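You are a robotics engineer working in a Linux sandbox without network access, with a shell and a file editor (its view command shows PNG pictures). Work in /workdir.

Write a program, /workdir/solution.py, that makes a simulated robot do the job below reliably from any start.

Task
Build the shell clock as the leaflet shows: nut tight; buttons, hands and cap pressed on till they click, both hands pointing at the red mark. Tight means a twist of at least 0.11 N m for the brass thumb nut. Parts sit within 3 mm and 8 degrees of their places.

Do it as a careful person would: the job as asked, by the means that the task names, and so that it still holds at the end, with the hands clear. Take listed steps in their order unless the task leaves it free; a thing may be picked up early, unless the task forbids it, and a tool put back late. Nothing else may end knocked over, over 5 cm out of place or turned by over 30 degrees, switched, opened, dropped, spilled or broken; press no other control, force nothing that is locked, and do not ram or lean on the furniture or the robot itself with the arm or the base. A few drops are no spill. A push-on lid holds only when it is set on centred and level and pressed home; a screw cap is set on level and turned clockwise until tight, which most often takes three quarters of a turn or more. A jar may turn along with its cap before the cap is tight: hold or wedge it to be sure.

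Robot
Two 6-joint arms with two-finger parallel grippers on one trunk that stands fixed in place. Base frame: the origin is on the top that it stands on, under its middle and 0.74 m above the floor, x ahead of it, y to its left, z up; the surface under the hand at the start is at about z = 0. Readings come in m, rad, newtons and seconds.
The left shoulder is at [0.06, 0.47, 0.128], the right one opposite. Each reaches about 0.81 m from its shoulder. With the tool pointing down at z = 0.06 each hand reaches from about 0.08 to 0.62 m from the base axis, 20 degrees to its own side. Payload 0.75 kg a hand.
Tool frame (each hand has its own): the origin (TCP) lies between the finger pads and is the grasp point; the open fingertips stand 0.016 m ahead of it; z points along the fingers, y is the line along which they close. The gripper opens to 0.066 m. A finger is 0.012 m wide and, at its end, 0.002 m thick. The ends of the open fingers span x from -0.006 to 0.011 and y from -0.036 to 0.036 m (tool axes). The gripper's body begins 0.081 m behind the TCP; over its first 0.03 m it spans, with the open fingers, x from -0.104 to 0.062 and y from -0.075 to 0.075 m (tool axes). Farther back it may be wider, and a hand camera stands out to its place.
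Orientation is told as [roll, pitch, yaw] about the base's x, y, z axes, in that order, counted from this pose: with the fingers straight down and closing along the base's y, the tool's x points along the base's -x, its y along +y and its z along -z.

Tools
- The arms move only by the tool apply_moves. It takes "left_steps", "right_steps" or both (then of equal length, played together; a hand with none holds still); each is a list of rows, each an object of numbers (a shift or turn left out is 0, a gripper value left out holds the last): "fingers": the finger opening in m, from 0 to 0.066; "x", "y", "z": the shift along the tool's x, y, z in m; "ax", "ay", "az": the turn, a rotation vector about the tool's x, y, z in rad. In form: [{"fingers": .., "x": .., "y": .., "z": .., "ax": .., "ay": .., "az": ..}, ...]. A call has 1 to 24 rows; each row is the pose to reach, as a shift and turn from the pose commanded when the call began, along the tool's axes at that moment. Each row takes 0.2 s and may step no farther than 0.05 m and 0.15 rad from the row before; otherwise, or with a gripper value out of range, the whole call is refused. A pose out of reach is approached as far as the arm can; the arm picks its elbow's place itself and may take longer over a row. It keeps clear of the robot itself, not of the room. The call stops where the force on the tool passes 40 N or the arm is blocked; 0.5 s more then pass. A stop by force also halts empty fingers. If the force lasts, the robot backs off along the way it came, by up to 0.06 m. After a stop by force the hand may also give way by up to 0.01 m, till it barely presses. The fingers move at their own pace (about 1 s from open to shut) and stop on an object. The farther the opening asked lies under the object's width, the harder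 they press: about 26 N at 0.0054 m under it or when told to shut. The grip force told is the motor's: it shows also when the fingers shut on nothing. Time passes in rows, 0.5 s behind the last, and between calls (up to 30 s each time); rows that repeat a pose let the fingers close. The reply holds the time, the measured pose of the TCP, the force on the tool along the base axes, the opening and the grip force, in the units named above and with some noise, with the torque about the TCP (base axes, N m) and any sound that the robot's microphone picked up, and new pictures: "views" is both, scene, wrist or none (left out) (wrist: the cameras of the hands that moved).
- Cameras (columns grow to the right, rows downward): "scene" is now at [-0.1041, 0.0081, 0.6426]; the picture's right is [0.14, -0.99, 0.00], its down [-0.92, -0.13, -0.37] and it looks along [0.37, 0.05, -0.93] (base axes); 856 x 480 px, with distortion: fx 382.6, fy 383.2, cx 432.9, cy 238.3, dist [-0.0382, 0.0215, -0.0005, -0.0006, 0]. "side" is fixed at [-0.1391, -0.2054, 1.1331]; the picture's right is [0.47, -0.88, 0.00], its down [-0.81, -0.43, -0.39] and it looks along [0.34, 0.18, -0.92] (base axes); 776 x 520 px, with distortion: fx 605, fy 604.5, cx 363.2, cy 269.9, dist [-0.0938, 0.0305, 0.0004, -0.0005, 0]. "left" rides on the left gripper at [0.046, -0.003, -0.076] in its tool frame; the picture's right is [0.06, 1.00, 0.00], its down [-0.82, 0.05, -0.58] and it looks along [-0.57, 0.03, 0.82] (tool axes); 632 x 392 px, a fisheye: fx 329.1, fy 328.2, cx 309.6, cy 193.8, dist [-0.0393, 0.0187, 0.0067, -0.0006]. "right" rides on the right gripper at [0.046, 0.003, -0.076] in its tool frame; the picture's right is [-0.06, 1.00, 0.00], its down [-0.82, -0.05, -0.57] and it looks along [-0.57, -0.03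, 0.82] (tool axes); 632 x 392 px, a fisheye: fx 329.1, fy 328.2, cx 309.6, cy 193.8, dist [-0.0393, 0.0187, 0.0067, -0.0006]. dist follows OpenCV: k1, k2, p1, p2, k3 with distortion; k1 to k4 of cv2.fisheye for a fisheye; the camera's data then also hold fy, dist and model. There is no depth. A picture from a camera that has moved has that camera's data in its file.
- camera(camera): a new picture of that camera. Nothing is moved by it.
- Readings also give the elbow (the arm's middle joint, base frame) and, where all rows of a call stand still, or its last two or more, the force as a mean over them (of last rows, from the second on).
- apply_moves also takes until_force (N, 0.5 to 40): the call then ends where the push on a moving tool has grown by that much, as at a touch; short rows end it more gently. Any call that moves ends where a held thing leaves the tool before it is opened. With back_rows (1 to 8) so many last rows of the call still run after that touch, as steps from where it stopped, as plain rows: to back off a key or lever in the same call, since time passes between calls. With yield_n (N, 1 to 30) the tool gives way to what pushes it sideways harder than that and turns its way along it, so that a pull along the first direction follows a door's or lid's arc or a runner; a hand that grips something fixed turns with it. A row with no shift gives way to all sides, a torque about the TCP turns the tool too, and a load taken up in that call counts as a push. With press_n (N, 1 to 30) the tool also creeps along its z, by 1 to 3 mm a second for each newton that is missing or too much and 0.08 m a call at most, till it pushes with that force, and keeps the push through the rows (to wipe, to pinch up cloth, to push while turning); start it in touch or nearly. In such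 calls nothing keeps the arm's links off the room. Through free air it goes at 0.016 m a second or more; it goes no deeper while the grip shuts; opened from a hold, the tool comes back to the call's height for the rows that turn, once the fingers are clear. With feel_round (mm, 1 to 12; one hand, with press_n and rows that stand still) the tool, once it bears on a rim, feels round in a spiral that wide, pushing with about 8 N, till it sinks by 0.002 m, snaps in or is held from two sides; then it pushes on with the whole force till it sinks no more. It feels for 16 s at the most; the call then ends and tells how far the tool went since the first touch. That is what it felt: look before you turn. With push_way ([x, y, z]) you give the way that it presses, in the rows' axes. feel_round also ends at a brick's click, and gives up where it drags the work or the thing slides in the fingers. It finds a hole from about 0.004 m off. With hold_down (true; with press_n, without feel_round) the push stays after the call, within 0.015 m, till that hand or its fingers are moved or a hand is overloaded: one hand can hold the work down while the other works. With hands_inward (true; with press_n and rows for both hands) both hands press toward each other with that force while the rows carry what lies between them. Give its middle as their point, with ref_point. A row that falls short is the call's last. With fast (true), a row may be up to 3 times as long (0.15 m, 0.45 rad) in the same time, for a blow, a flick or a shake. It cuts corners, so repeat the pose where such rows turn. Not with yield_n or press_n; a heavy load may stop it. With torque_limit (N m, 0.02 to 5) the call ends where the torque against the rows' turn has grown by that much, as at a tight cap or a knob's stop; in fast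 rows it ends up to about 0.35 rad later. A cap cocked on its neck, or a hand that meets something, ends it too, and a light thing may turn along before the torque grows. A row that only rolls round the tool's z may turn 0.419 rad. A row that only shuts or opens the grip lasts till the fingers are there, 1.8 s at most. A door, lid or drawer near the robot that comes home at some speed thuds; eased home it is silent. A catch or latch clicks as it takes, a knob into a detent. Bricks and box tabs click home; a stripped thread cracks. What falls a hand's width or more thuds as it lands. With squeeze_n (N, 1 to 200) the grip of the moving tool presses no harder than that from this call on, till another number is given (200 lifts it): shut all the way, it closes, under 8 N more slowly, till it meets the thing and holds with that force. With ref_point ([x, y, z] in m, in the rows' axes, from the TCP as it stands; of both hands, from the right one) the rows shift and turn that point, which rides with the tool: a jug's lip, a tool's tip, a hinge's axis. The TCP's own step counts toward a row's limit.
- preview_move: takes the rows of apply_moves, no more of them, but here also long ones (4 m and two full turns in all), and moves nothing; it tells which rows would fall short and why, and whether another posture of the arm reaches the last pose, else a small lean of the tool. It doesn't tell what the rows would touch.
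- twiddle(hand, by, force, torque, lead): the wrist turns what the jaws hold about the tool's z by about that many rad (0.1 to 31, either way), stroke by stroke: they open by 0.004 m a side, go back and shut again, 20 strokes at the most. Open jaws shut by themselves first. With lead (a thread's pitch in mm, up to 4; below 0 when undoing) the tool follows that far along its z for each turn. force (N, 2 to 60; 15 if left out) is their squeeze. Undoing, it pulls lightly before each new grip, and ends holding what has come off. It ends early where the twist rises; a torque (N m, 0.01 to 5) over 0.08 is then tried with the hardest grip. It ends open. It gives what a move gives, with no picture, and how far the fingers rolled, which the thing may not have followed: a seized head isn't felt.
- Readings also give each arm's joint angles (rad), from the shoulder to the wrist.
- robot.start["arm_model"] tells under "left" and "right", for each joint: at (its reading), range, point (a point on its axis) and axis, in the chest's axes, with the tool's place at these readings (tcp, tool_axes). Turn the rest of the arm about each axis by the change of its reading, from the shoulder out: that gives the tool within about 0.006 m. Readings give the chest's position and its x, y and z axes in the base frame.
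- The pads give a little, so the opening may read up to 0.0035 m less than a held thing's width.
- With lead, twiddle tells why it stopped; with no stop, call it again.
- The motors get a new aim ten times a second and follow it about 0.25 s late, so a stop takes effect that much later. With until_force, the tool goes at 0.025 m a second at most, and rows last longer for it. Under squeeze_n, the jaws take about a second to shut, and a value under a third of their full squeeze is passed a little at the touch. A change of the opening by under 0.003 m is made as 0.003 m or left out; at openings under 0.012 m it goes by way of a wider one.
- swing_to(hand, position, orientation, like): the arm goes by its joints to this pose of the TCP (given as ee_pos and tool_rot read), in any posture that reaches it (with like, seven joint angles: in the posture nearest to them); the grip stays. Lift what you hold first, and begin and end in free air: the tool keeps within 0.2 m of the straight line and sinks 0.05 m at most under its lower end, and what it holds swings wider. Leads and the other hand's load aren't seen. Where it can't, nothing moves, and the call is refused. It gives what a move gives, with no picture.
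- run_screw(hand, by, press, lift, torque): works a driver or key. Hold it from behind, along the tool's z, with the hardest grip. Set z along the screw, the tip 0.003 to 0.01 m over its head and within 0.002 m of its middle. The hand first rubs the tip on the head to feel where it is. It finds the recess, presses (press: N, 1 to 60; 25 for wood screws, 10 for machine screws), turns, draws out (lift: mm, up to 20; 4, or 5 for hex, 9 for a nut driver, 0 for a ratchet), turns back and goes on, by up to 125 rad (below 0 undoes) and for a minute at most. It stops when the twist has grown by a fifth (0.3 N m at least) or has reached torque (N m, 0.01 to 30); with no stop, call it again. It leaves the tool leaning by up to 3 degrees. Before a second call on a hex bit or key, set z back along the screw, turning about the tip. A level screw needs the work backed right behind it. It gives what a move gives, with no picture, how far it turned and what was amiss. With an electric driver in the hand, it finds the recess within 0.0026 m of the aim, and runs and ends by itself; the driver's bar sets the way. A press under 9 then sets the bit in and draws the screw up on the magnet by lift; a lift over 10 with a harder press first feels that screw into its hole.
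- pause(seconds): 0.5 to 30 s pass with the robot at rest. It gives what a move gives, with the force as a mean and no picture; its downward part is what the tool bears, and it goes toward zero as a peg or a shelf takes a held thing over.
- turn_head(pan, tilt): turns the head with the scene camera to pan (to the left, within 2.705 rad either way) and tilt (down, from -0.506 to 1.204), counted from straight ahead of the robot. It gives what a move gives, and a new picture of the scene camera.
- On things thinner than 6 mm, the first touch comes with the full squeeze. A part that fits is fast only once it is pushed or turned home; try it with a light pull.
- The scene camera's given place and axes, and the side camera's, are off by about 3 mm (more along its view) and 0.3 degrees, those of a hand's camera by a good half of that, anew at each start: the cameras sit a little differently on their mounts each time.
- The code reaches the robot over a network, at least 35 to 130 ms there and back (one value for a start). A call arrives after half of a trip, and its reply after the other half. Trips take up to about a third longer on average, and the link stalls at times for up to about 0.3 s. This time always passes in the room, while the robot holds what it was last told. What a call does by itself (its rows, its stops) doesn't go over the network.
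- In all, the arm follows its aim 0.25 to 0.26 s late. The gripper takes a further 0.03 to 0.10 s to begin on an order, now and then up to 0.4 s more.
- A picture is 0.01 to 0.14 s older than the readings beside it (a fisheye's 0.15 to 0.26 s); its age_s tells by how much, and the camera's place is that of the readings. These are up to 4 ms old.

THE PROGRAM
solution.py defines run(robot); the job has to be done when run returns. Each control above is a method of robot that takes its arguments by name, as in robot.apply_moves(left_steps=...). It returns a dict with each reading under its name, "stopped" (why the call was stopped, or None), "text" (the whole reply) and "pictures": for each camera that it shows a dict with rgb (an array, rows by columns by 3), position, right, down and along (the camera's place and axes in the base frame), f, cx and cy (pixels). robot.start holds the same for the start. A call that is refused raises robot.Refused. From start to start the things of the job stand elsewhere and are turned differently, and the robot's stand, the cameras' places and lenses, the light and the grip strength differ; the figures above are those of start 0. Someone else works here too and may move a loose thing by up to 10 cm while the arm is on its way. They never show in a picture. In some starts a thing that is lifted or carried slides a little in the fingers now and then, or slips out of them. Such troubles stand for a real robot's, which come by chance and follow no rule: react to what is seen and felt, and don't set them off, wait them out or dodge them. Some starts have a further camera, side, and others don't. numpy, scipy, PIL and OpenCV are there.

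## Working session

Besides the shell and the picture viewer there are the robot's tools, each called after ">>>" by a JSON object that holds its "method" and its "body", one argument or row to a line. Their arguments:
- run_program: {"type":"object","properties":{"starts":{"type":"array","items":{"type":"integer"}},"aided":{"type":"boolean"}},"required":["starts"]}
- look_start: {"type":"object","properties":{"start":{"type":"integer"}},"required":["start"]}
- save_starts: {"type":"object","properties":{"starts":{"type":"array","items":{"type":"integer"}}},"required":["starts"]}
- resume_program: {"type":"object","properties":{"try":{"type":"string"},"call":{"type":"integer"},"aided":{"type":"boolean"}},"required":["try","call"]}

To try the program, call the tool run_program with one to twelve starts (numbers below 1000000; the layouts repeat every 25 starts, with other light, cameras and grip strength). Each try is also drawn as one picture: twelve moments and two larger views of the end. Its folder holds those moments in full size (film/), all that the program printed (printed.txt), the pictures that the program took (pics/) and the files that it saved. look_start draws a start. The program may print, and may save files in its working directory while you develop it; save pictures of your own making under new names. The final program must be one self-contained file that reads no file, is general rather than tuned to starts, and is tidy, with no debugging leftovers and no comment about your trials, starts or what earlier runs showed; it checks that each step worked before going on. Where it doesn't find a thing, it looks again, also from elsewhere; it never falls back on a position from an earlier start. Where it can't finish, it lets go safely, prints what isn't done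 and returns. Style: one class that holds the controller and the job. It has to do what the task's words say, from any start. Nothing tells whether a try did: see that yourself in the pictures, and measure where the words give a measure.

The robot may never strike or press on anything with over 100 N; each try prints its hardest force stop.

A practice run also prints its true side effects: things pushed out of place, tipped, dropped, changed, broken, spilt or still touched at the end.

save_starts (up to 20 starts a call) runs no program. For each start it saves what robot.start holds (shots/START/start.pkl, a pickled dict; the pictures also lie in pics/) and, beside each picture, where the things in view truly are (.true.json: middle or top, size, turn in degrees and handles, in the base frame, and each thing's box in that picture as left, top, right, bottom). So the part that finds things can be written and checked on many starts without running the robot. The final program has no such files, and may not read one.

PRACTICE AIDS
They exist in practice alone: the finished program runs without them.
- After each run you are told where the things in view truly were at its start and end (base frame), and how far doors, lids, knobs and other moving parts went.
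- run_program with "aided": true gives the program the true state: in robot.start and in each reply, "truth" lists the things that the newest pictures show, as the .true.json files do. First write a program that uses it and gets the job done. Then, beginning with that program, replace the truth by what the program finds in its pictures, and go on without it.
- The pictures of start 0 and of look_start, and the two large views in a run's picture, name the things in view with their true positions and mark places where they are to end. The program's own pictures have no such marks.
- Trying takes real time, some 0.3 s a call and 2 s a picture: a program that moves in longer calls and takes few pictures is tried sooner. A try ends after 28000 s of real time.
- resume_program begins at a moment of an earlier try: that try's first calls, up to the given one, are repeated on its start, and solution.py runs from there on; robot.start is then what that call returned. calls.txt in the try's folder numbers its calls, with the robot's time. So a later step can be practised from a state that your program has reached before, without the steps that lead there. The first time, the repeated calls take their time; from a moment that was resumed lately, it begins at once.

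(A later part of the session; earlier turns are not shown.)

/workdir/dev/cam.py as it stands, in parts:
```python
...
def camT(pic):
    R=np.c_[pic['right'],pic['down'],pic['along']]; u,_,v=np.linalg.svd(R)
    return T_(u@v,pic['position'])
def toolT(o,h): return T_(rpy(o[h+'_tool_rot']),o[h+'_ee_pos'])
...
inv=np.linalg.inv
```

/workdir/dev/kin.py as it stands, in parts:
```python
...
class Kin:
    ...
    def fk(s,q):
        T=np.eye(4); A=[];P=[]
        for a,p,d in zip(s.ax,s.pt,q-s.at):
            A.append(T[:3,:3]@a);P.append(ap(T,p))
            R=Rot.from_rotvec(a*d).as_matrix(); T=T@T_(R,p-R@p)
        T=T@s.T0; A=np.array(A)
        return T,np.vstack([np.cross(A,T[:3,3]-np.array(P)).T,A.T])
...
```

```bash
cd /workdir; cat dev/cam.py dev/kin.py dev/fit0.py dev/h2.py
```

```text
import numpy as np, cv2, pickle
from scipy.spatial.transform import Rotation as Rot
from scipy import ndimage as ndi
R0=np.diag([-1.,1,-1])
def rpy(r): return Rot.from_euler('xyz',r).as_matrix()@R0
np.set_printoptions(precision=4,suppress=True,linewidth=200)
def T_(R,p):
    T=np.eye(4);T[:3,:3]=R;T[:3,3]=p;return T
def camT(pic):
    R=np.c_[pic['right'],pic['down'],pic['along']]; u,_,v=np.linalg.svd(R)
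    return T_(u@v,pic['position'])
def toolT(o,h): return T_(rpy(o[h+'_tool_rot']),o[h+'_ee_pos'])
def proj(pic,P):
    P=np.asarray(P,float); d=pic['dist']
    r=np.hypot(P[...,0],P[...,1])+1e-12
    if pic['model']=='fisheye':
        t=np.arctan2(r,P[...,2]); t2=t*t
        s=t*(1+t2*(d[0]+t2*(d[1]+t2*(d[2]+t2*d[3]))))/r
        x,y=P[...,0]*s,P[...,1]*s
    else:
        x,y=P[...,0]/P[...,2],P[...,1]/P[...,2]; r2=x*x+y*y
        s=1+r2*(d[0]+r2*(d[1]+r2*d[4]))
        x,y=x*s+2*d[2]*x*y+d[3]*(r2+2*x*x),y*s+d[2]*(r2+2*y*y)+2*d[3]*x*y
    return np.stack([x*pic['f']+pic['cx'],y*pic['fy']+pic['cy']],-1)
def ray(pic,uv):
    uv=np.asarray(uv,float); p=uv.reshape(-1,1,2)
    K=np.array([[pic['f'],0,pic['cx']],[0,pic['fy'],pic['cy']],[0,0,1]])
    n=(cv2.fisheye.undistortPoints(p,K,np.array(pic['dist'],float)) if pic['model']=='fisheye' else cv2.undistortPoints(p,K,np.array(pic['dist'],float))).reshape(-1,2)
    n=np.c_[n,np.ones(len(n))]; n/=np.linalg.norm(n,axis=1)[:,None]
    return n.reshape(uv.shape[:-1]+(3,))
def ap(T,P): return np.asarray(P)@T[:3,:3].T+T[:3,3]
inv=np.linalg.inv
from cam import *
class Kin:
    def __init__(s,st,h):
        m=st['arm_model'][h]; s.idx=[0,1,3,4,5,6]
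        s.at=np.array(m['at'])[s.idx]; s.pt=np.array(m['point'])[s.idx]+st['chest position']; s.ax=np.array(m['axis'])[s.idx]
        s.ax/=np.linalg.norm(s.ax,axis=1)[:,None]
        R=np.array(m['tool_axes']).T; u,_,v=np.linalg.svd(R)
        s.T0=T_(u@v,np.array(m['tcp'])+st['chest position'])
    def fk(s,q):
        T=np.eye(4); A=[];P=[]
        for a,p,d in zip(s.ax,s.pt,q-s.at):
            A.append(T[:3,:3]@a);P.append(ap(T,p))
            R=Rot.from_rotvec(a*d).as_matrix(); T=T@T_(R,p-R@p)
        T=T@s.T0; A=np.array(A)
        return T,np.vstack([np.cross(A,T[:3,3]-np.array(P)).T,A.T])
    def ik(s,G,q):
        q=np.array(q,float)
        for i in range(30):
            T,J=s.fk(q); e=np.r_[G[:3,3]-T[:3,3],Rot.from_matrix(G[:3,:3]@T[:3,:3].T).as_rotvec()]
            if np.abs(e).max()<1e-7:break
            q+=np.linalg.solve(J.T@J+1e-6*np.eye(6),J.T@e)
        return q
def rowT(r): return T_(Rot.from_rotvec([r.get(k,0) for k in ('ax','ay','az')]).as_matrix(),[r.get(k,0) for k in 'xyz'])
from cam import *
from scipy.optimize import least_squares
class Img:
    def __init__(s,pic):
        s.pic=pic
        lab=cv2.cvtColor(pic['rgb'].astype(np.float32)/255,cv2.COLOR_RGB2Lab)*np.float32([1,1.3,1.3])
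        s.lab=cv2.GaussianBlur(lab,(0,0),0.8)
        s.gx=cv2.Sobel(s.lab,cv2.CV_32F,1,0,ksize=3,scale=1/8); s.gy=cv2.Sobel(s.lab,cv2.CV_32F,0,1,ksize=3,scale=1/8)
        v=cv2.GaussianBlur(pic['rgb'].max(2),(0,0),1)
        m=(v<85).astype(np.uint8); m=cv2.morphologyEx(m,cv2.MORPH_OPEN,np.ones((7,7)))
        s.mask=cv2.dilate(m,np.ones((11,11)))
        for poly in ([(0,170),(205,112),(215,150),(140,392),(0,392)],[(632,170),(410,112),(405,150),(480,392),(632,392)]):
            cv2.fillPoly(s.mask,[np.int32(poly)],1)
    def edge(s,uv,n):
        u=np.float32(uv[...,0]);v=np.float32(uv[...,1])
        gx=cv2.remap(s.gx,u,v,cv2.INTER_LINEAR);gy=cv2.remap(s.gy,u,v,cv2.INTER_LINEAR)
        return np.linalg.norm(gx*n[...,0:1]+gy*n[...,1:2],axis=-1)
    def free(s,uv):
        u=np.round(uv[...,0]).astype(int);v=np.round(uv[...,1]).astype(int)
        ok=(u>3)&(v>3)&(u<s.mask.shape[1]-4)&(v<s.mask.shape[0]-4)
        return ok&(s.mask[np.clip(v,0,s.mask.shape[0]-1),np.clip(u,0,s.mask.shape[1]-1)]==0)
def contours(cyls,eye,n=16):
    P=[];D=[];I=[]
    for k,(x,y,z0,z1,r,n) in enumerate(cyls):
        a=np.arange(n)*2*np.pi/n; e=np.c_[np.cos(a),np.sin(a),0*a]; t=np.c_[-e[:,1],e[:,0],0*a]
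        rel=eye[:2]-[x,y]; d=np.hypot(*rel)
        front=e[:,:2]@rel>r
        P.append(e[~front]*r+[x,y,z1]);D.append(t[~front]);I+=[(k,1)]*int((~front).sum())
        if k==0: P.append(e[front]*r+[x,y,z1]);D.append(t[front]);I+=[(k,2)]*int((front).sum())
        else: P.append(e[front]*r+[x,y,z0]);D.append(t[front]);I+=[(k,0)]*int(front.sum())
        if d>r*1.5 and k>0:
            for sg in (-1,1):
                b=np.arctan2(rel[1],rel[0])+sg*np.arccos(r/d)
                for f in (.25,.5,.75):
                    P.append([[x+r*np.cos(b),y+r*np.sin(b),z0+f*(z1-z0)]]);D.append([[0,0,1]]);I.append((k,3))
    return np.vstack(P),np.vstack(D),np.array(I)
def model(rp=0.09,pr=0.003,ph=0.007):
    return [(0,0,-0.012,0,0.115,200)]+[(rp*np.cos(a),rp*np.sin(a),0,ph,pr,14) for a in np.arange(12)*np.pi/6]
def step(T,d,c):
    R=Rot.from_rotvec(d[:3]).as_matrix()
    return T_(R,c-R@c+d[3:])@T
def outline(im,T,cyls):
    P,D,I=contours(cyls,inv(T)[:3,3])
    uv=proj(im.pic,ap(T,P)); t=proj(im.pic,ap(T,P+D*1e-5))-uv; t/=np.linalg.norm(t,axis=1)[:,None]
    return P,uv,np.c_[t[:,1],-t[:,0]],I
def search(im,uv,n,rng):
    o=np.arange(-rng,rng+.01,.5)
    q=uv[:,None]+n[:,None]*o[None,:,None]
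    e=im.edge(q,np.broadcast_to(n[:,None],q.shape))*im.free(q)
    pk=(e[:,1:-1]>=e[:,:-2])&(e[:,1:-1]>e[:,2:])&(e[:,:-2]>0)&(e[:,2:]>0)
    sc=np.minimum(e[:,1:-1],8)*pk*np.exp(-.5*(o[1:-1]/rng*1.3)**2)+1e-3*e[:,1:-1]*pk
    j=sc.argmax(1)+1; i=np.arange(len(uv))
    a,b,c=e[i,j-1],e[i,j],e[i,j+1]
    off=o[j]+.25*(a-c)/np.minimum(a-2*b+c,-1e-6)
    return off,b*(sc.max(1)>0)
def refine(im,T,cyls,rngs=(12,8,8,5,5,3,3,3)):
    for rng in rngs:
        P,uv,n,I=outline(im,T,cyls); ok=im.free(uv)
        P,uv,n,I=P[ok],uv[ok],n[ok],I[ok]
        off,st=search(im,uv,n,rng); w0=np.clip((st-1.5)/3,0,1)
        Pc=ap(T,P); c=np.zeros(3); J=np.zeros((len(P),6))
        for k in range(6):
            d=np.zeros(6);d[k]=1e-5
            J[:,k]=((proj(im.pic,ap(step(np.eye(4),d,c),Pc))-uv)*n).sum(1)/1e-5
        d=np.zeros(6); r=off
        for it in range(5):
            w=w0/(1+(r/(rng*.25))**2)
            d=np.linalg.solve(J.T@(J*w[:,None])+np.diag([1e2]*3+[1e4]*3),J.T@(w*off)); r=off-J@d
        T=step(T,d,c)
    return T,np.sum(w0*np.exp(-r*r/2))/max(len(P),60),(P,uv+n*off[:,None],n,w,I)
def find(im,T0,cyls):
    P,uv,n,I=outline(im,T0,cyls); Pc=ap(T0,P)
    H=[]
    g=np.radians(np.arange(-10,10.1,.75))
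    sub=slice(None,None,2)
    rv=np.array([(a,b,0) for a in g for b in g])
    Q=np.einsum('hij,nj->hni',Rot.from_rotvec(rv).as_matrix(),Pc[sub]); q=proj(im.pic,Q)
    sc=0
    for o in (-3,0,3):
        sc=np.maximum(sc,np.minimum(im.edge(q+n[sub]*o,np.broadcast_to(n[sub],q.shape)),6))
    sc=(sc*im.free(q)).sum(1).reshape(len(g),len(g))
    pk=np.flatnonzero((sc==ndi.maximum_filter(sc,3)).ravel()); pk=pk[np.argsort(-sc.ravel()[pk])][:8]
    res=[refine(im,step(T0,np.r_[rv[k],0,0,0],np.zeros(3)),cyls) for k in pk]
    return max(res,key=lambda r:r[1])
def draw(im,T,cyls,sc=1):
    a=cv2.resize(im.pic['rgb'][...,::-1],None,fx=sc,fy=sc,interpolation=cv2.INTER_CUBIC)
    for u in outline(im,T,cyls)[1]: cv2.circle(a,tuple(np.int32((u+.5)*sc)),1,(0,0,255),-1)
    return a
import sys; sys.path.insert(0,'/workdir/dev')
from kin import *
from fit0 import Img,find,model,refine
import time
def down(yaw=0,pitch=0,roll=0): return Rot.from_euler('z',yaw).as_matrix()@Rot.from_euler('y',pitch).as_matrix()@Rot.from_euler('x',roll).as_matrix()@R0
BAND=np.array([5.5,12,11,13,3,7])/1000
class Y:
    def __init__(s,robot,st0=None):
        s.r=robot; s.last=dict(robot.start); s.n=0; s.log=[]; s.f=open('log.txt','w')
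        st0=st0 or robot.start
        s.K={h:Kin(st0,h) for h in ('left','right')}
        s.pos={h:np.zeros(6) for h in s.K}
        s.E={h:np.eye(4) for h in s.K}
    def pr(s,*a): print(*a,file=s.f,flush=True)
    def T(s,h): return toolT(s.last,h)
    def q(s,h): return s.K[h].ik(s.T(h),np.array(s.last[h+'_joint angles'])[s.K[h].idx])
    def call(s,name,**k):
        o=getattr(s.r,name)(**k); s.n+=1
        s.last={**s.last,**o}; s.o=o
        s.log.append((name,k,dict(o)))
        ex=[l for l in o['text'].split('\n') if l.split(':')[0] not in KEYS and 'joints allow' not in l and l!='taken' and 'mean force' not in l]
        if ex: s.pr('   TEXT',ex)
        return o
    def save(s): pickle.dump((s.r.start,s.log),open('log.pkl','wb'))
    def rep(s,h,tag=''):
        o=s.last;T=s.T(h)
        s.pr(s.n,tag,h,'t',o['time'],'p',T[:3,3],'rot',o[h+'_tool_rot'],'F',o[h+'_contact_force'],'T',o[h+'_wrist_torque'],'op',o[h+'_opening'],o[h+'_finger_force'],'stop',s.o.get('stopped'))
    def go(s,h,p,R=None,fingers=None,step=0.04,hold=2,astep=0.14,**k):
        K=s.K[h]; T=s.T(h); R=T[:3,:3] if R is None else R
        G=T_(R,p); q=s.q(h); qg=q
        w=Rot.from_matrix(R@T[:3,:3].T).as_rotvec()
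        for f in np.linspace(0,1,6)[1:]: qg=K.ik(T_(Rot.from_rotvec(w*f).as_matrix()@T[:3,:3],T[:3,3]+(G[:3,3]-T[:3,3])*f),qg)
        dq=qg-q; pos=np.where(np.abs(dq)>np.array([.5,.5,.7,2,1.5,3])/1000,np.sign(dq)*BAND,s.pos[h]*0.7)
        C0=K.fk(q+s.pos[h])[0]; C1=K.fk(qg+pos)[0]; D=inv(C0)@C1
        d=D[:3,3]; w=Rot.from_matrix(D[:3,:3]).as_rotvec()
        n=int(max(1,np.ceil(np.linalg.norm(d)/step),np.ceil(np.linalg.norm(w)/astep)))
        rows=[]
        for i in range(1,min(24,n+hold)+1):
            row=dict(zip(('x','y','z','ax','ay','az'),map(float,np.r_[d,w]*min(1,i/n))))
            if fingers is not None: row['fingers']=fingers
            rows.append(row)
        o=s.call('apply_moves',**{h+'_steps':rows},**k)
        q2=s.q(h); raw=qg+pos-q2; s.pos[h]=np.clip(raw,-BAND,BAND)
        s.pr(s.n,'go',h,'err',((s.T(h)[:3,3]-G[:3,3])*1000).round(1),'dq',(dq*1000).round(0),'res',((qg-q2)*1000).round(1),'F',o[h+'_contact_force'],o['stopped'])
        return o
    def goto(s,h,p,R=None,n=3,tol=0.0006,**k):
        R=s.T(h)[:3,:3] if R is None else R
        for i in range(n):
            s.go(h,p,R,**k)
            if np.linalg.norm(s.T(h)[:3,3]-p)<tol: break
    def pic(s,h): return s.call('camera',camera=h)['pictures'][h]
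    def rows(s,h,rows,tag='',**k):
        o=s.call('apply_moves',**{h+'_steps':rows},**k); s.rep(h,tag); return o
    def truth(s,name,o=None): return [t for t in (o or s.r.start)['truth'] if name in t['name']]
KEYS={'time','chest position','chest axes','head pan, tilt'}|{h+k for h in ('left_','right_') for k in ('ee_pos','tool_rot','contact_force','wrist_torque','opening','finger_force','joint angles','elbow')}
```

View /workdir/start0/pics/000_scene.png

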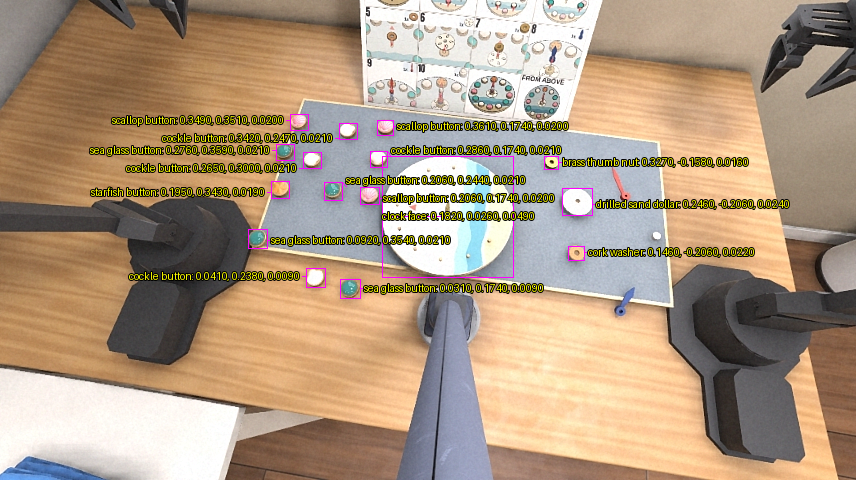

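```bash
cd /workdir; cat montage.py; cat solution.py; ls runs/004_start2/pics runs/006_start2/pics view | head -150; cat shots/2/pics/000_scene.true.json | head -c 3500
```

```text
import sys,cv2,numpy as np
def montage(files,out,cols=2,scale=1.0,crop=None):
    ims=[]
    for f in files:
        im=cv2.imread(f) if isinstance(f,str) else f
        if crop: im=im[crop[1]:crop[3],crop[0]:crop[2]]
        if scale!=1: im=cv2.resize(im,None,fx=scale,fy=scale,interpolation=cv2.INTER_CUBIC if scale>1 else cv2.INTER_AREA)
        im=im.copy()
        if isinstance(f,str): cv2.putText(im,f[-34:],(3,12),0,0.4,(0,0,255),1)
        ims.append(im)
    h=max(i.shape[0] for i in ims);w=max(i.shape[1] for i in ims)
    rows=(len(ims)+cols-1)//cols
    M=np.zeros((rows*h,cols*w,3),np.uint8)
    for k,i in enumerate(ims):
        M[k//cols*h:k//cols*h+i.shape[0],k%cols*w:k%cols*w+i.shape[1]]=i
    cv2.imwrite(out,M)
if __name__=='__main__':
    montage(sys.argv[4:],sys.argv[1],int(sys.argv[2]),float(sys.argv[3]))
import sys; sys.path.insert(0,'/workdir/dev')
from h2 import *
def run(robot):
    y=Y(robot); out=[]; rng=np.random.default_rng(1); t0=time.time()
    C={h:y.T(h) for h in ('left','right')}
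    def play(h,Ts):
        rows=[]
        for T in Ts:
            D=inv(C[h])@T
            rows.append(dict(zip(('x','y','z','ax','ay','az'),map(float,np.r_[D[:3,3],Rot.from_matrix(D[:3,:3]).as_rotvec()]))))
        y.call('apply_moves',**{h+'_steps':rows}); C[h]=Ts[-1]
    for h,P in (('left',[0.33,0.02,0.13]),('right',[0.3,-0.15,0.13])):
        K=y.K[h]; P=np.array(P)
        p0=C[h][:3,3]
        play(h,[T_(down(0),p0+(P-p0)*f) for f in np.linspace(0,1,14)[1:]])
        for strat in ('none','d10','d10x3','d6','slow','down','ddown'):
            for k in range(9):
                G=T_(down(0),P+rng.uniform(-.005,.005,3)); qg=K.ik(G,y.q(h))
                f=lambda a,q=qg:K.fk(q+a*BAND*[1,1,-1,1,1,1])[0]
                if strat=='none': Ts=[G]*2
                if strat=='d10': Ts=[f(a*(-1)**i) for i,a in enumerate(np.linspace(2,0.4,10))]+[G]
                if strat=='d10x3': Ts=[f(a*(-1)**i) for i,a in enumerate(np.linspace(3,0.5,10))]+[G]
                if strat=='d6': Ts=[f(a*(-1)**i) for i,a in enumerate(np.linspace(2,0.7,6))]+[G]
                if strat=='slow': Ts=[f(a*(-1)**i) for i,a in enumerate(np.linspace(1.6,0.5,6)) for j in (0,1)]+[G]
                up=lambda z:T_(np.eye(3),[0,0,z])@G
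                if strat=='down': Ts=[up(.025),up(.025),up(.018),up(.012),up(.008),up(.004),up(.002),G,G]
                if strat=='ddown':
                    qu=K.ik(up(.02),qg); qm=K.ik(up(.012),qg)
                    Ts=[f(a*(-1)**i,qu) for i,a in enumerate(np.linspace(2,0.7,6))]+[up(.02),up(.012),up(.008),up(.004),up(.002),G,G]
                play(h,Ts); q=y.q(h); e=y.T(h)[:3,3]-G[:3,3]; F=np.r_[y.last[h+'_contact_force'],y.last[h+'_wrist_torque']]
                y.call('pause',seconds=0.5); q2=y.q(h)
                out.append((h,strat,qg,q,e,q2,y.T(h)[:3,3]-G[:3,3],F))
        play(h,[T_(down(0),P+(p0-P)*f) for f in np.linspace(0,1,14)[1:]])
    pickle.dump(out,open('out.pkl','wb')); y.save(); print(time.time()-t0)
runs/004_start2/pics:
000_left.json
000_left.png
000_right.json
000_right.png
000_scene.json
000_scene.png
000_side.json
000_side.png
001_scene.json
001_scene.png
002_left.json
002_left.png
003_left.json
003_left.png
004_left.json
004_left.png
006_left.json
006_left.png
007_left.json
007_left.png
008_left.json
008_left.png
009_left.json
009_left.png
011_left.json
011_left.png
012_left.json
012_left.png
014_left.json
014_left.png
016_left.json
016_left.png
018_left.json
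018_left.png
020_left.json
020_left.png
022_right.json
022_right.png
024_right.json
024_right.png
025_right.json
025_right.png
026_right.json
026_right.png
027_right.json
027_right.png
029_right.json
029_right.png
030_right.json
030_right.png
031_right.json
031_right.png
033_right.json
033_right.png

runs/006_start2/pics:
000_left.json
000_left.png
000_right.json
000_right.png
000_scene.json
000_scene.png
000_side.json
000_side.png
011_right.json
011_right.png
013_right.json
013_right.png
015_right.json
015_right.png
018_right.json
018_right.png
020_right.json
020_right.png
029_left.json
029_left.png
031_left.json
031_left.png
033_left.json
033_left.png
036_left.json
036_left.png
038_left.json
038_left.png
040_left.json
040_left.png
045_left.json
045_left.png
050_left.json
050_left.png
055_left.json
055_left.png
058_left.json
058_left.png
060_left.json
060_left.png
063_left.json
063_left.png
067_left.json
067_left.png
072_left.json
072_left.png
077_left.json
077_left.png
080_left.json
080_left.png
084_left.json
084_left.png

view:
a.png
b.png
c.png
{"time_s": 0.0, "things": [{"name": "clock face", "centre": [0.296, 0.044, 0.049], "size": [0.23, 0.23, 0.074], "yaw": -90.0, "tilt": 0, "foot_top_z": [0.012, 0.087], "box": [378, 190, 500, 295]}, {"name": "cork washer", "centre": [0.196, -0.156, 0.022], "size": [0.028, 0.028, 0.004], "yaw": 90.0, "tilt": 0, "foot_top_z": [0.02, 0.024], "box": [537, 293, 553, 308]}, {"name": "drilled sand dollar", "centre": [0.296, -0.156, 0.024], "size": [0.054, 0.054, 0.007], "yaw": 90.0, "tilt": 0, "foot_top_z": [0.02, 0.027], "box": [529, 239, 558, 265]}, {"name": "starfish button", "centre": [0.242, 0.401, 0.019], "size": [0.032, 0.032, 0.013], "yaw": -126.0, "tilt": 0, "foot_top_z": [0.012, 0.025], "box": [244, 242, 262, 258]}, {"name":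 "scallop button", "centre": [0.414, 0.37, 0.02], "size": [0.032, 0.032, 0.016], "yaw": 141.0, "tilt": 0, "foot_top_z": [0.012, 0.028], "box": [287, 176, 303, 190]}, {"name": "scallop button", "centre": [0.256, 0.224, 0.02], "size": [0.032, 0.032, 0.016], "yaw": -90.0, "tilt": 0, "foot_top_z": [0.012, 0.028], "box": [335, 244, 352, 261]}, {"name": "scallop button", "centre": [0.406, 0.261, 0.02], "size": [0.032, 0.032, 0.016], "yaw": 172.0, "tilt": 0, "foot_top_z": [0.012, 0.028], "box": [335, 183, 351, 197]}, {"name": "cockle button", "centre": [0.336, 0.224, 0.021], "size": [0.032, 0.032, 0.018], "yaw": -90.0, "tilt": 0, "foot_top_z": [0.012, 0.03], "box": [345, 211, 361, 226]}, {"name": "cockle button", "centre": [0.183, 0.33, 0.021], "size": [0.032, 0.032, 0.018], "yaw": 163.0, "tilt": 0, "foot_top_z": [0.012, 0.03], "box": [268, 272, 288, 290]}, {"name": "cockle button", "centre": [0.336, 0.294, 0.021], "size": [0.032, 0.032, 0.018], "yaw": -90.0, "tilt": 0, "foot_top_z": [0.012, 0.03], "box": [311, 208, 328, 223]}, {"name": "cockle button", "centre": [0.411, 0.294, 0.021], "size": [0.032, 0.032, 0.018], "yaw": -90.0, "tilt": 0, "foot_top_z": [0.012, 0.03], "box": [321, 180, 337, 194]}, {"name": "sea glass button", "centre": [0.082, 0.226, 0.009], "size": [0.032, 0.032, 0.017], "yaw": -148.0, "tilt": 0, "foot_top_z": [0.0, 0.017], "box": [310, 333, 330, 353]}, {"name": "sea glass button", "centre": [0.341, 0.41, 0.021], "size": [0.032, 0.032, 0.017], "yaw": 45.0, "tilt": 0, "foot_top_z": [0.012, 0.029], "box": [258, 201, 275, 216]}, {"name": "sea glass button", "centre": [0.258, 0.304, 0.021], "size": [0.032, 0.032, 0.017], "yaw": 50.0, "tilt": 0, "foot_top_z": [0.012, 0.029], "box": [294, 239, 312, 256]}, {"name": "sea glass button", "centre": [0.184, 0.404, 0.021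], "size": [0.032, 0.032, 0.017], "yaw": 92.0, "tilt": 0, "foot_top_z": [0.012, 0.029], "box": [230, 268, 250, 285]}, {"name": "brass thumb nut", "centre": [0.365, -0.113, 0.016], "size": [0.025, 0.025, 0.008], "yaw": -58.0, "tilt": 0, "foot_top_z": [0.012, 0.02], "box": [513, 216, 526, 228]}]}
```

```bash
cd /workdir; python montage.py view/a.png 3 0.8 runs/004_start2/pics/0{02,04,08,11,16,20}_left.png runs/004_start2/pics/0{22,24,25,27,30,33}_right.png; python montage.py view/b.png 3 0.8 runs/006_start2/pics/0{29,36,40,45,50,55,58,60,63,67,72,84}_left.png
```

```text
(no output)
```

View /workdir/view/a.png

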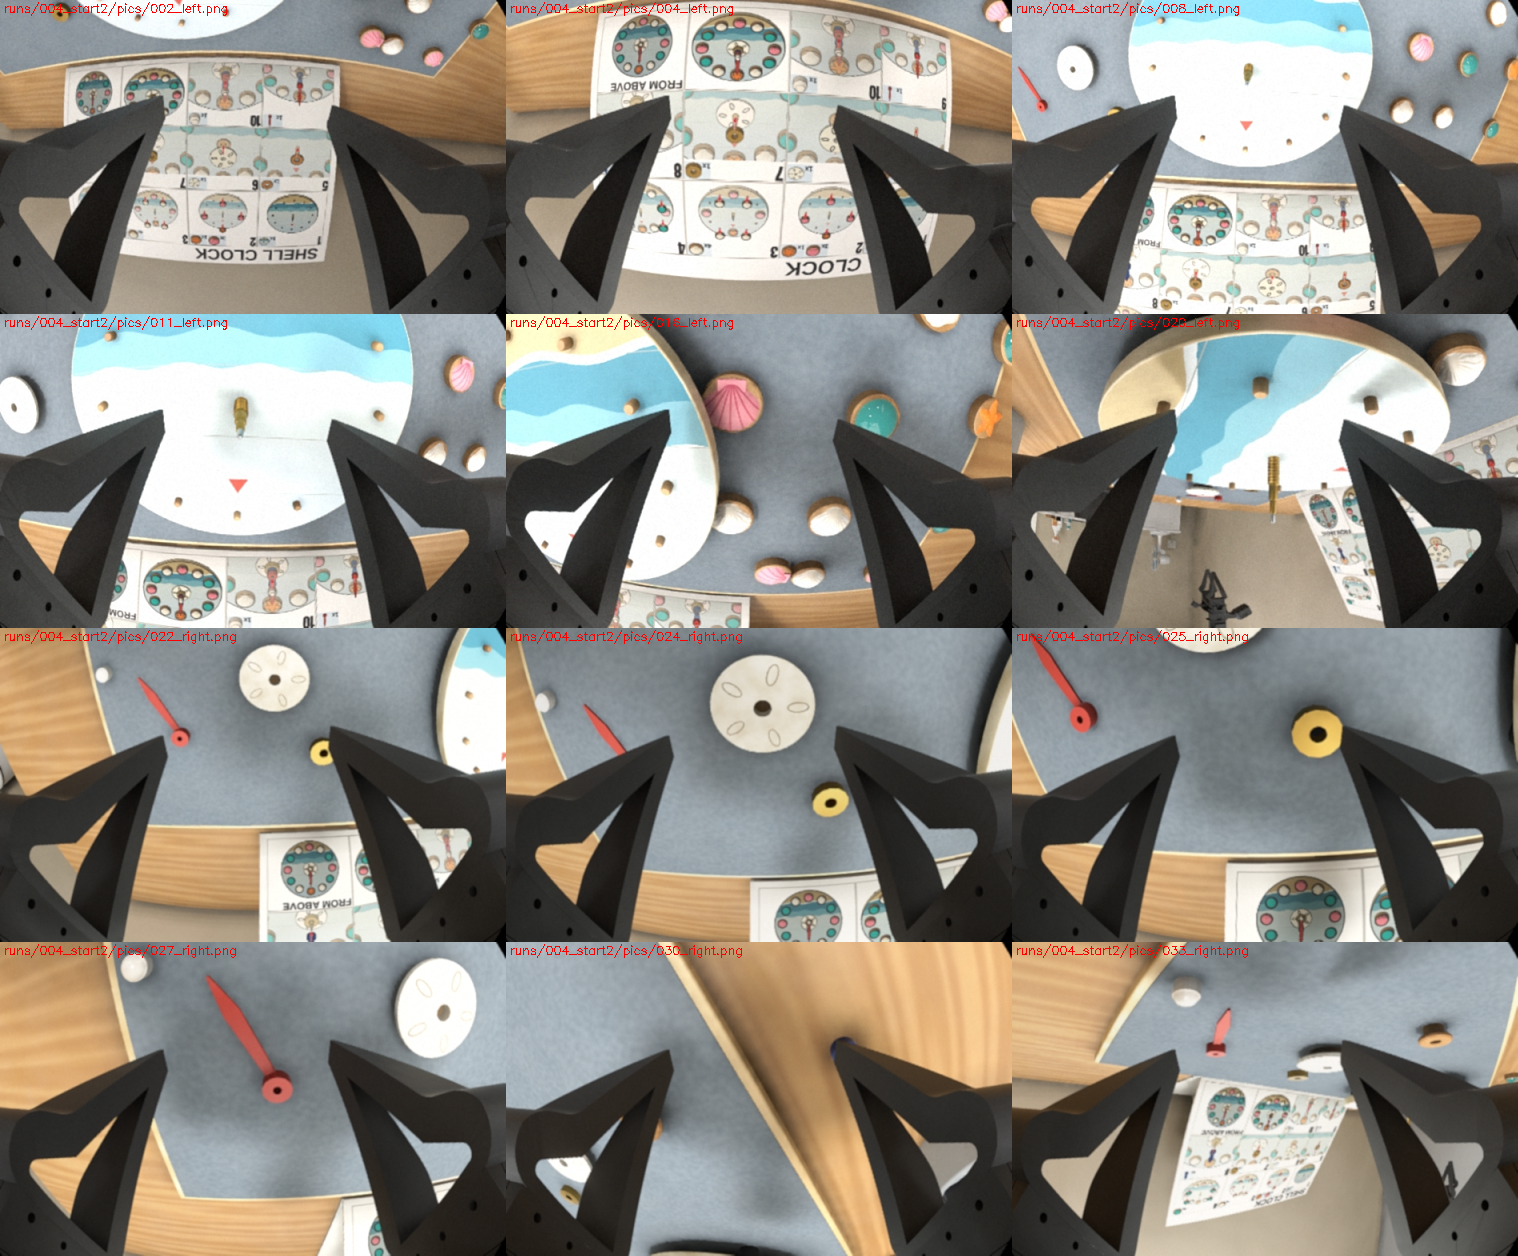

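View /workdir/view/b.png

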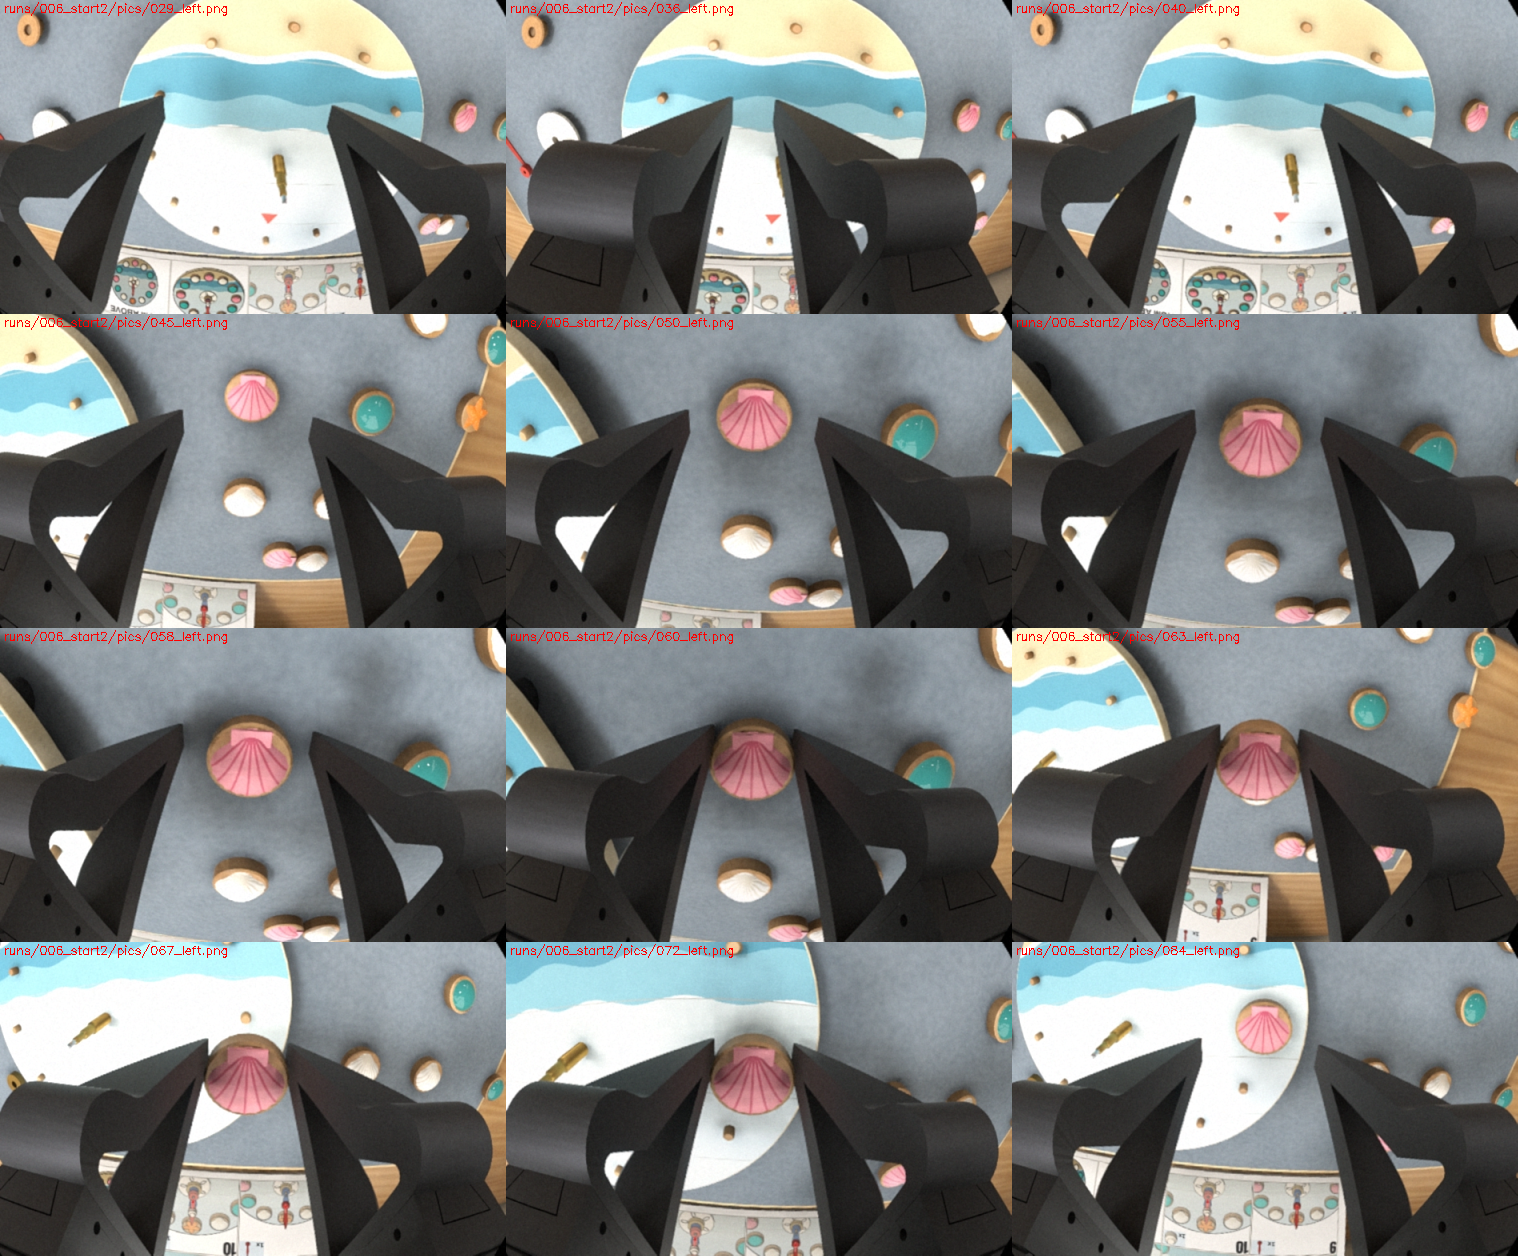

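```bash
cd /workdir/dev; cat > r1.py <<'E'
from kin import *
import json
st=pickle.load(open('../shots/2/start.pkl','rb'))
m=st['arm_model']['left']
for k in m: print(k,np.array(m[k]).round(3).tolist())
for s in range(25):
    st=pickle.load(open(f'../shots/{s}/start.pkl','rb'))
    th=json.load(open(f'../shots/{s}/pics/000_scene.true.json'))['things']
    f=[t for t in th if t['name']=='clock face'][0]; c=np.array(f['centre'][:2])
    L=np.array([.06,.47]);R=np.array([.06,-.47])
    a=np.radians(f['yaw']+90)-np.arange(12)*np.pi/6
    P=c+.089*np.c_[np.cos(a),np.sin(a)]
    dL=np.linalg.norm(P-L,axis=1);dR=np.linalg.norm(P-R,axis=1)
    b=np.array([t['centre'][:2] for t in th if 'button' in t['name']])
    o=np.array([t['centre'][:2] for t in th if 'button' not in t['name'] and 'face' not in t['name']])
    print(s,c,int(f['yaw']),'cL %.3f cR %.3f'%(np.linalg.norm(c-L),np.linalg.norm(c-R)),'maxL %.3f'%dL.max(),'nL>.56',(dL>.56).sum(),'maxmin %.3f'%np.minimum(dL,dR).max(),'btn dL %.2f-%.2f'%(np.linalg.norm(b-L,axis=1).min(),np.linalg.norm(b-L,axis=1).max()),'gap %.3f'%(np.linalg.norm(b-c,axis=1).min()-.131),'oth dR %.2f-%.2f'%(np.linalg.norm(o-R,axis=1).min(),np.linalg.norm(o-R,axis=1).max()),len(b))
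E
python r1.py
```

```text
at [0.336, -0.38, 0.0, 1.742, -0.0, 1.796, 0.335]
range [[-3.054, 3.054], [-1.815, 1.222], [0.0, 0.0], [0.035, 3.107], [-3.054, 3.054], [-1.833, 2.199], [-3.054, 3.054]]
point [[0.06, 0.47, -0.048], [0.06, 0.47, 0.0], [0.06, 0.47, 0.0], [0.007, 0.488, 0.301], [0.192, 0.424, 0.342], [0.284, 0.392, 0.363], [0.283, 0.392, 0.258]]
axis [[0.0, 0.0, -1.0], [0.33, 0.944, 0.0], [0.0, 0.0, 0.0], [0.33, 0.944, 0.0], [-0.924, 0.323, -0.207], [0.33, 0.944, 0.0], [0.016, -0.006, 1.0]]Traceback (most recent call last):
  File "/workdir/dev/r1.py", line 5, in <module>
    for k in m: print(k,np.array(m[k]).round(3).tolist())
                        ~~~~~~~~~~~~~~~~~~~~^^^
numpy._core._exceptions._UFuncOutputCastingError: Cannot cast ufunc 'multiply' output from dtype('float64') to dtype('bool') with casting rule 'same_kind'
```

```bash
cd /workdir/dev; sed -i 's/^for k in m: print.*/for k in m: print(k,m[k])/' r1.py; python r1.py | tail -n +5
```

```text
slides [False, False, False, False, False, False, False]
tcp [0.2812, 0.3927, 0.1631]
tool_axes [[-0.9999, 0.0001, 0.015], [0.0002, 1.0, 0.0057], [-0.015, 0.0057, -0.9999]]
0 [0.182 0.026] 0 cL 0.460 cR 0.511 maxL 0.547 nL>.56 0 maxmin 0.493 btn dL 0.12-0.42 gap 0.019 oth dR 0.28-0.41 12
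1 [0.346 0.044] -90 cL 0.513 cR 0.588 maxL 0.602 nL>.56 4 maxmin 0.594 btn dL 0.15-0.46 gap 0.053 oth dR 0.36-0.51 12
2 [0.296 0.044] -90 cL 0.487 cR 0.566 maxL 0.576 nL>.56 3 maxmin 0.564 btn dL 0.14-0.40 gap 0.053 oth dR 0.34-0.47 12
3 [ 0.346 -0.056] -90 cL 0.599 cR 0.503 maxL 0.688 nL>.56 8 maxmin 0.585 btn dL 0.24-0.53 gap 0.053 oth dR 0.28-0.46 12
4 [ 0.346 -0.056] -90 cL 0.599 cR 0.503 maxL 0.688 nL>.56 8 maxmin 0.585 btn dL 0.28-0.50 gap 0.053 oth dR 0.28-0.44 12
5 [ 0.352 -0.069] -98 cL 0.613 cR 0.496 maxL 0.702 nL>.56 9 maxmin 0.583 btn dL 0.25-0.52 gap 0.065 oth dR 0.28-0.36 12
6 [ 0.346 -0.006] -90 cL 0.555 cR 0.545 maxL 0.644 nL>.56 7 maxmin 0.597 btn dL 0.19-0.49 gap 0.053 oth dR 0.32-0.48 12
7 [ 0.296 -0.006] -90 cL 0.531 cR 0.521 maxL 0.620 nL>.56 5 maxmin 0.566 btn dL 0.14-0.45 gap 0.053 oth dR 0.30-0.47 12
8 [ 0.296 -0.006] -90 cL 0.531 cR 0.521 maxL 0.620 nL>.56 5 maxmin 0.566 btn dL 0.17-0.50 gap 0.042 oth dR 0.30-0.43 12
9 [ 0.346 -0.056] -90 cL 0.599 cR 0.503 maxL 0.688 nL>.56 8 maxmin 0.585 btn dL 0.23-0.51 gap 0.053 oth dR 0.28-0.43 12
10 [ 0.296 -0.006] -90 cL 0.531 cR 0.521 maxL 0.620 nL>.56 5 maxmin 0.566 btn dL 0.20-0.48 gap 0.056 oth dR 0.30-0.37 12
11 [0.296 0.044] -90 cL 0.487 cR 0.566 maxL 0.576 nL>.56 3 maxmin 0.564 btn dL 0.16-0.43 gap 0.053 oth dR 0.34-0.45 12
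12 [ 0.296 -0.006] -90 cL 0.531 cR 0.521 maxL 0.620 nL>.56 5 maxmin 0.566 btn dL 0.17-0.46 gap 0.053 oth dR 0.30-0.36 12
13 [ 0.308 -0.015] 3 cL 0.545 cR 0.518 maxL 0.633 nL>.56 6 maxmin 0.570 btn dL 0.24-0.54 gap 0.008 oth dR 0.28-0.42 12
14 [ 0.344 -0.173] -5 cL 0.703 cR 0.411 maxL 0.792 nL>.56 12 maxmin 0.499 btn dL 0.29-0.61 gap 0.061 oth dR 0.22-0.40 12
15 [ 0.296 -0.006] -90 cL 0.531 cR 0.521 maxL 0.620 nL>.56 5 maxmin 0.566 btn dL 0.14-0.46 gap 0.053 oth dR 0.30-0.40 12
16 [ 0.296 -0.056] -90 cL 0.577 cR 0.477 maxL 0.665 nL>.56 7 maxmin 0.555 btn dL 0.23-0.48 gap 0.053 oth dR 0.25-0.43 12
17 [0.346 0.044] -90 cL 0.513 cR 0.588 maxL 0.602 nL>.56 4 maxmin 0.594 btn dL 0.16-0.47 gap 0.039 oth dR 0.36-0.49 12
18 [ 0.346 -0.106] -90 cL 0.643 cR 0.463 maxL 0.732 nL>.56 11 maxmin 0.551 btn dL 0.31-0.56 gap 0.036 oth dR 0.25-0.40 12
19 [ 0.296 -0.006] -90 cL 0.531 cR 0.521 maxL 0.620 nL>.56 5 maxmin 0.566 btn dL 0.20-0.47 gap 0.068 oth dR 0.30-0.43 12
20 [ 0.314 -0.074] -1 cL 0.600 cR 0.470 maxL 0.689 nL>.56 8 maxmin 0.556 btn dL 0.24-0.52 gap 0.067 oth dR 0.28-0.62 12
21 [ 0.346 -0.056] -90 cL 0.599 cR 0.503 maxL 0.688 nL>.56 8 maxmin 0.585 btn dL 0.25-0.53 gap 0.053 oth dR 0.28-0.43 12
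22 [ 0.296 -0.006] -90 cL 0.531 cR 0.521 maxL 0.620 nL>.56 5 maxmin 0.566 btn dL 0.20-0.42 gap 0.053 oth dR 0.30-0.45 12
23 [ 0.296 -0.006] -90 cL 0.531 cR 0.521 maxL 0.620 nL>.56 5 maxmin 0.566 btn dL 0.15-0.47 gap 0.053 oth dR 0.30-0.39 12
24 [ 0.222 -0.001] 76 cL 0.498 cR 0.496 maxL 0.587 nL>.56 3 maxmin 0.512 btn dL 0.12-0.39 gap 0.057 oth dR 0.28-0.37 12
```

```bash
cd /workdir/dev; cat > k1.py <<'E'
from kin import *
out=pickle.load(open('../runs/007_start1/out.pkl','rb'))
st,log=pickle.load(open('../runs/007_start1/log.pkl','rb'))
for h in ('left','right'):
    K=Kin(st,h); D=[];Tq=[]
    for o in out:
        if o[0]!=h: continue
        J=K.fk(o[3])[1]; D.append(o[2]-o[3]); Tq.append(J.T@o[7])
    D=np.array(D);Tq=np.array(Tq)
    for j in range(6):
        A=np.c_[D[:,j],np.ones(len(D))]; c=np.linalg.lstsq(A,Tq[:,j],rcond=None)[0]
        print(h,j,'k',c[0].round(1),'off',c[1].round(3),'res',(Tq[:,j]-A@c).std().round(3),'std d',(D[:,j].std()*1000).round(1),'mean d',(D[:,j].mean()*1000).round(1),'mean t',Tq[:,j].mean().round(2))
for s in (0,1,2,3,4,5):
    st=pickle.load(open(f'../shots/{s}/start.pkl','rb'))
    for h in ('left','right'):
        M=inv(toolT(st,h))@camT(st['pictures'][h]); print(s,h,M[:3,3],Rot.from_matrix(M[:3,:3]).as_euler('xyz',degrees=True),st[h+'_ee_pos'],st[h+'_tool_rot'],st['pictures'][h]['f'],st['pictures'][h]['cx'])
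st,log=pickle.load(open('../runs/006_start2/log.pkl','rb'))
for i,(n,k,o) in enumerate(log):
    if 66<i<84 and n!='camera': print(i,n,{a:b for a,b in k.items() if 'steps' not in a},o['time'],o['left_ee_pos'],o['left_tool_rot'],o['left_contact_force'],o['left_wrist_torque'],o['stopped'])
E
python k1.py
```

```text
left 0 k -28.3 off -0.03 res 0.257 std d 2.2 mean d -1.3 mean t 0.01
left 1 k 43.7 off 0.733 res 0.647 std d 6.6 mean d -19.6 mean t -0.12
left 2 k -110.3 off 0.493 res 1.134 std d 7.6 mean d 10.9 mean t -0.71
left 3 k -8.9 off 0.06 res 0.097 std d 2.0 mean d 6.2 mean t 0.01
left 4 k 26.2 off -0.418 res 1.005 std d 4.2 mean d -7.4 mean t -0.61
left 5 k -3.7 off -0.008 res 0.03 std d 2.5 mean d -0.6 mean t -0.01
right 0 k -35.3 off -0.072 res 0.205 std d 2.9 mean d -2.6 mean t 0.02
right 1 k -52.5 off -0.523 res 0.382 std d 6.1 mean d -7.0 mean t -0.15
right 2 k -115.0 off -0.323 res 0.626 std d 4.9 mean d -0.4 mean t -0.28
right 3 k 1.8 off -0.029 res 0.124 std d 2.6 mean d 17.6 mean t 0.0
right 4 k -39.3 off -0.154 res 0.439 std d 2.9 mean d -1.5 mean t -0.1
right 5 k -7.4 off -0.057 res 0.035 std d 2.8 mean d -6.9 mean t -0.01
0 left [ 0.0463 -0.0032 -0.0758] [-35.123    0.0196  86.5378] [0.2727, 0.425, 0.2989] [0.004, 0.016, 0.0] 329.1 309.6
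0 right [ 0.0466  0.0032 -0.076 ] [-35.0516   0.1129  93.3887] [0.3946, -0.4691, 0.2019] [-0.002, 0.019, 0.009] 329.1 309.6
1 left [ 0.0469 -0.0027 -0.0761] [-35.1505  -0.003   86.6287] [0.2905, 0.3021, 0.3492] [0.01, 0.014, -0.002] 329.1 309.6
1 right [ 0.0464  0.0034 -0.0761] [-35.2074  -0.0424  93.4964] [0.3949, -0.4696, 0.2023] [-0.002, 0.019, 0.007] 329.1 309.6
2 left [ 0.0467 -0.0025 -0.0761] [-35.0787   0.0804  86.6453] [0.2811, 0.3928, 0.2912] [0.005, 0.016, 0.0] 329.1 309.6
2 right [ 0.0462  0.0025 -0.0762] [-35.0561  -0.0014  93.5383] [0.3947, -0.4698, 0.202] [0.0, 0.021, 0.007] 329.1 309.6
3 left [ 0.0459 -0.0032 -0.0763] [-35.1077  -0.0542  86.5876] [0.3394, 0.2449, 0.2714] [0.014, 0.016, 0.0] 329.1 309.6
3 right [ 0.0469  0.0027 -0.0759] [-35.0799  -0.0055  93.4128] [0.3453, -0.0665, 0.2366] [-0.016, 0.014, 0.011] 329.1 309.6
4 left [ 0.046  -0.0034 -0.0761] [-35.0704   0.0242  86.4659] [0.3039, 0.1821, 0.2797] [0.016, 0.014, -0.002] 329.1 309.6
4 right [ 0.0473  0.0031 -0.0765] [-35.0571   0.0804  93.3802] [0.2782, -0.0733, 0.2599] [-0.019, 0.012, 0.009] 329.1 309.6
5 left [ 0.0464 -0.0032 -0.0759] [-35.1058  -0.0011  86.5466] [0.3736, 0.2807, 0.2617] [0.009, 0.016, -0.002] 329.1 309.6
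5 right [ 0.0469  0.0028 -0.0761] [-35.0469   0.0128  93.3968] [0.3462, -0.0591, 0.2369] [-0.019, 0.014, 0.009] 329.1 309.6
67 apply_moves {} 85.2 [0.2874, 0.135, 0.0572] [0.009, -0.011, 0.0] [1.5, -3.4, 4.7] [0.33, 0.05, -0.04] None
68 apply_moves {} 86.7 [0.2871, 0.1352, 0.0573] [0.009, -0.009, 0.0] [-1.0, 0.1, 0.6] [-0.05, -0.03, 0.01] None
69 apply_moves {} 88.1 [0.2877, 0.1333, 0.1135] [-0.014, -0.023, 0.002] [0.5, -1.5, -2.7] [-0.05, 0.0, 0.03] None
```

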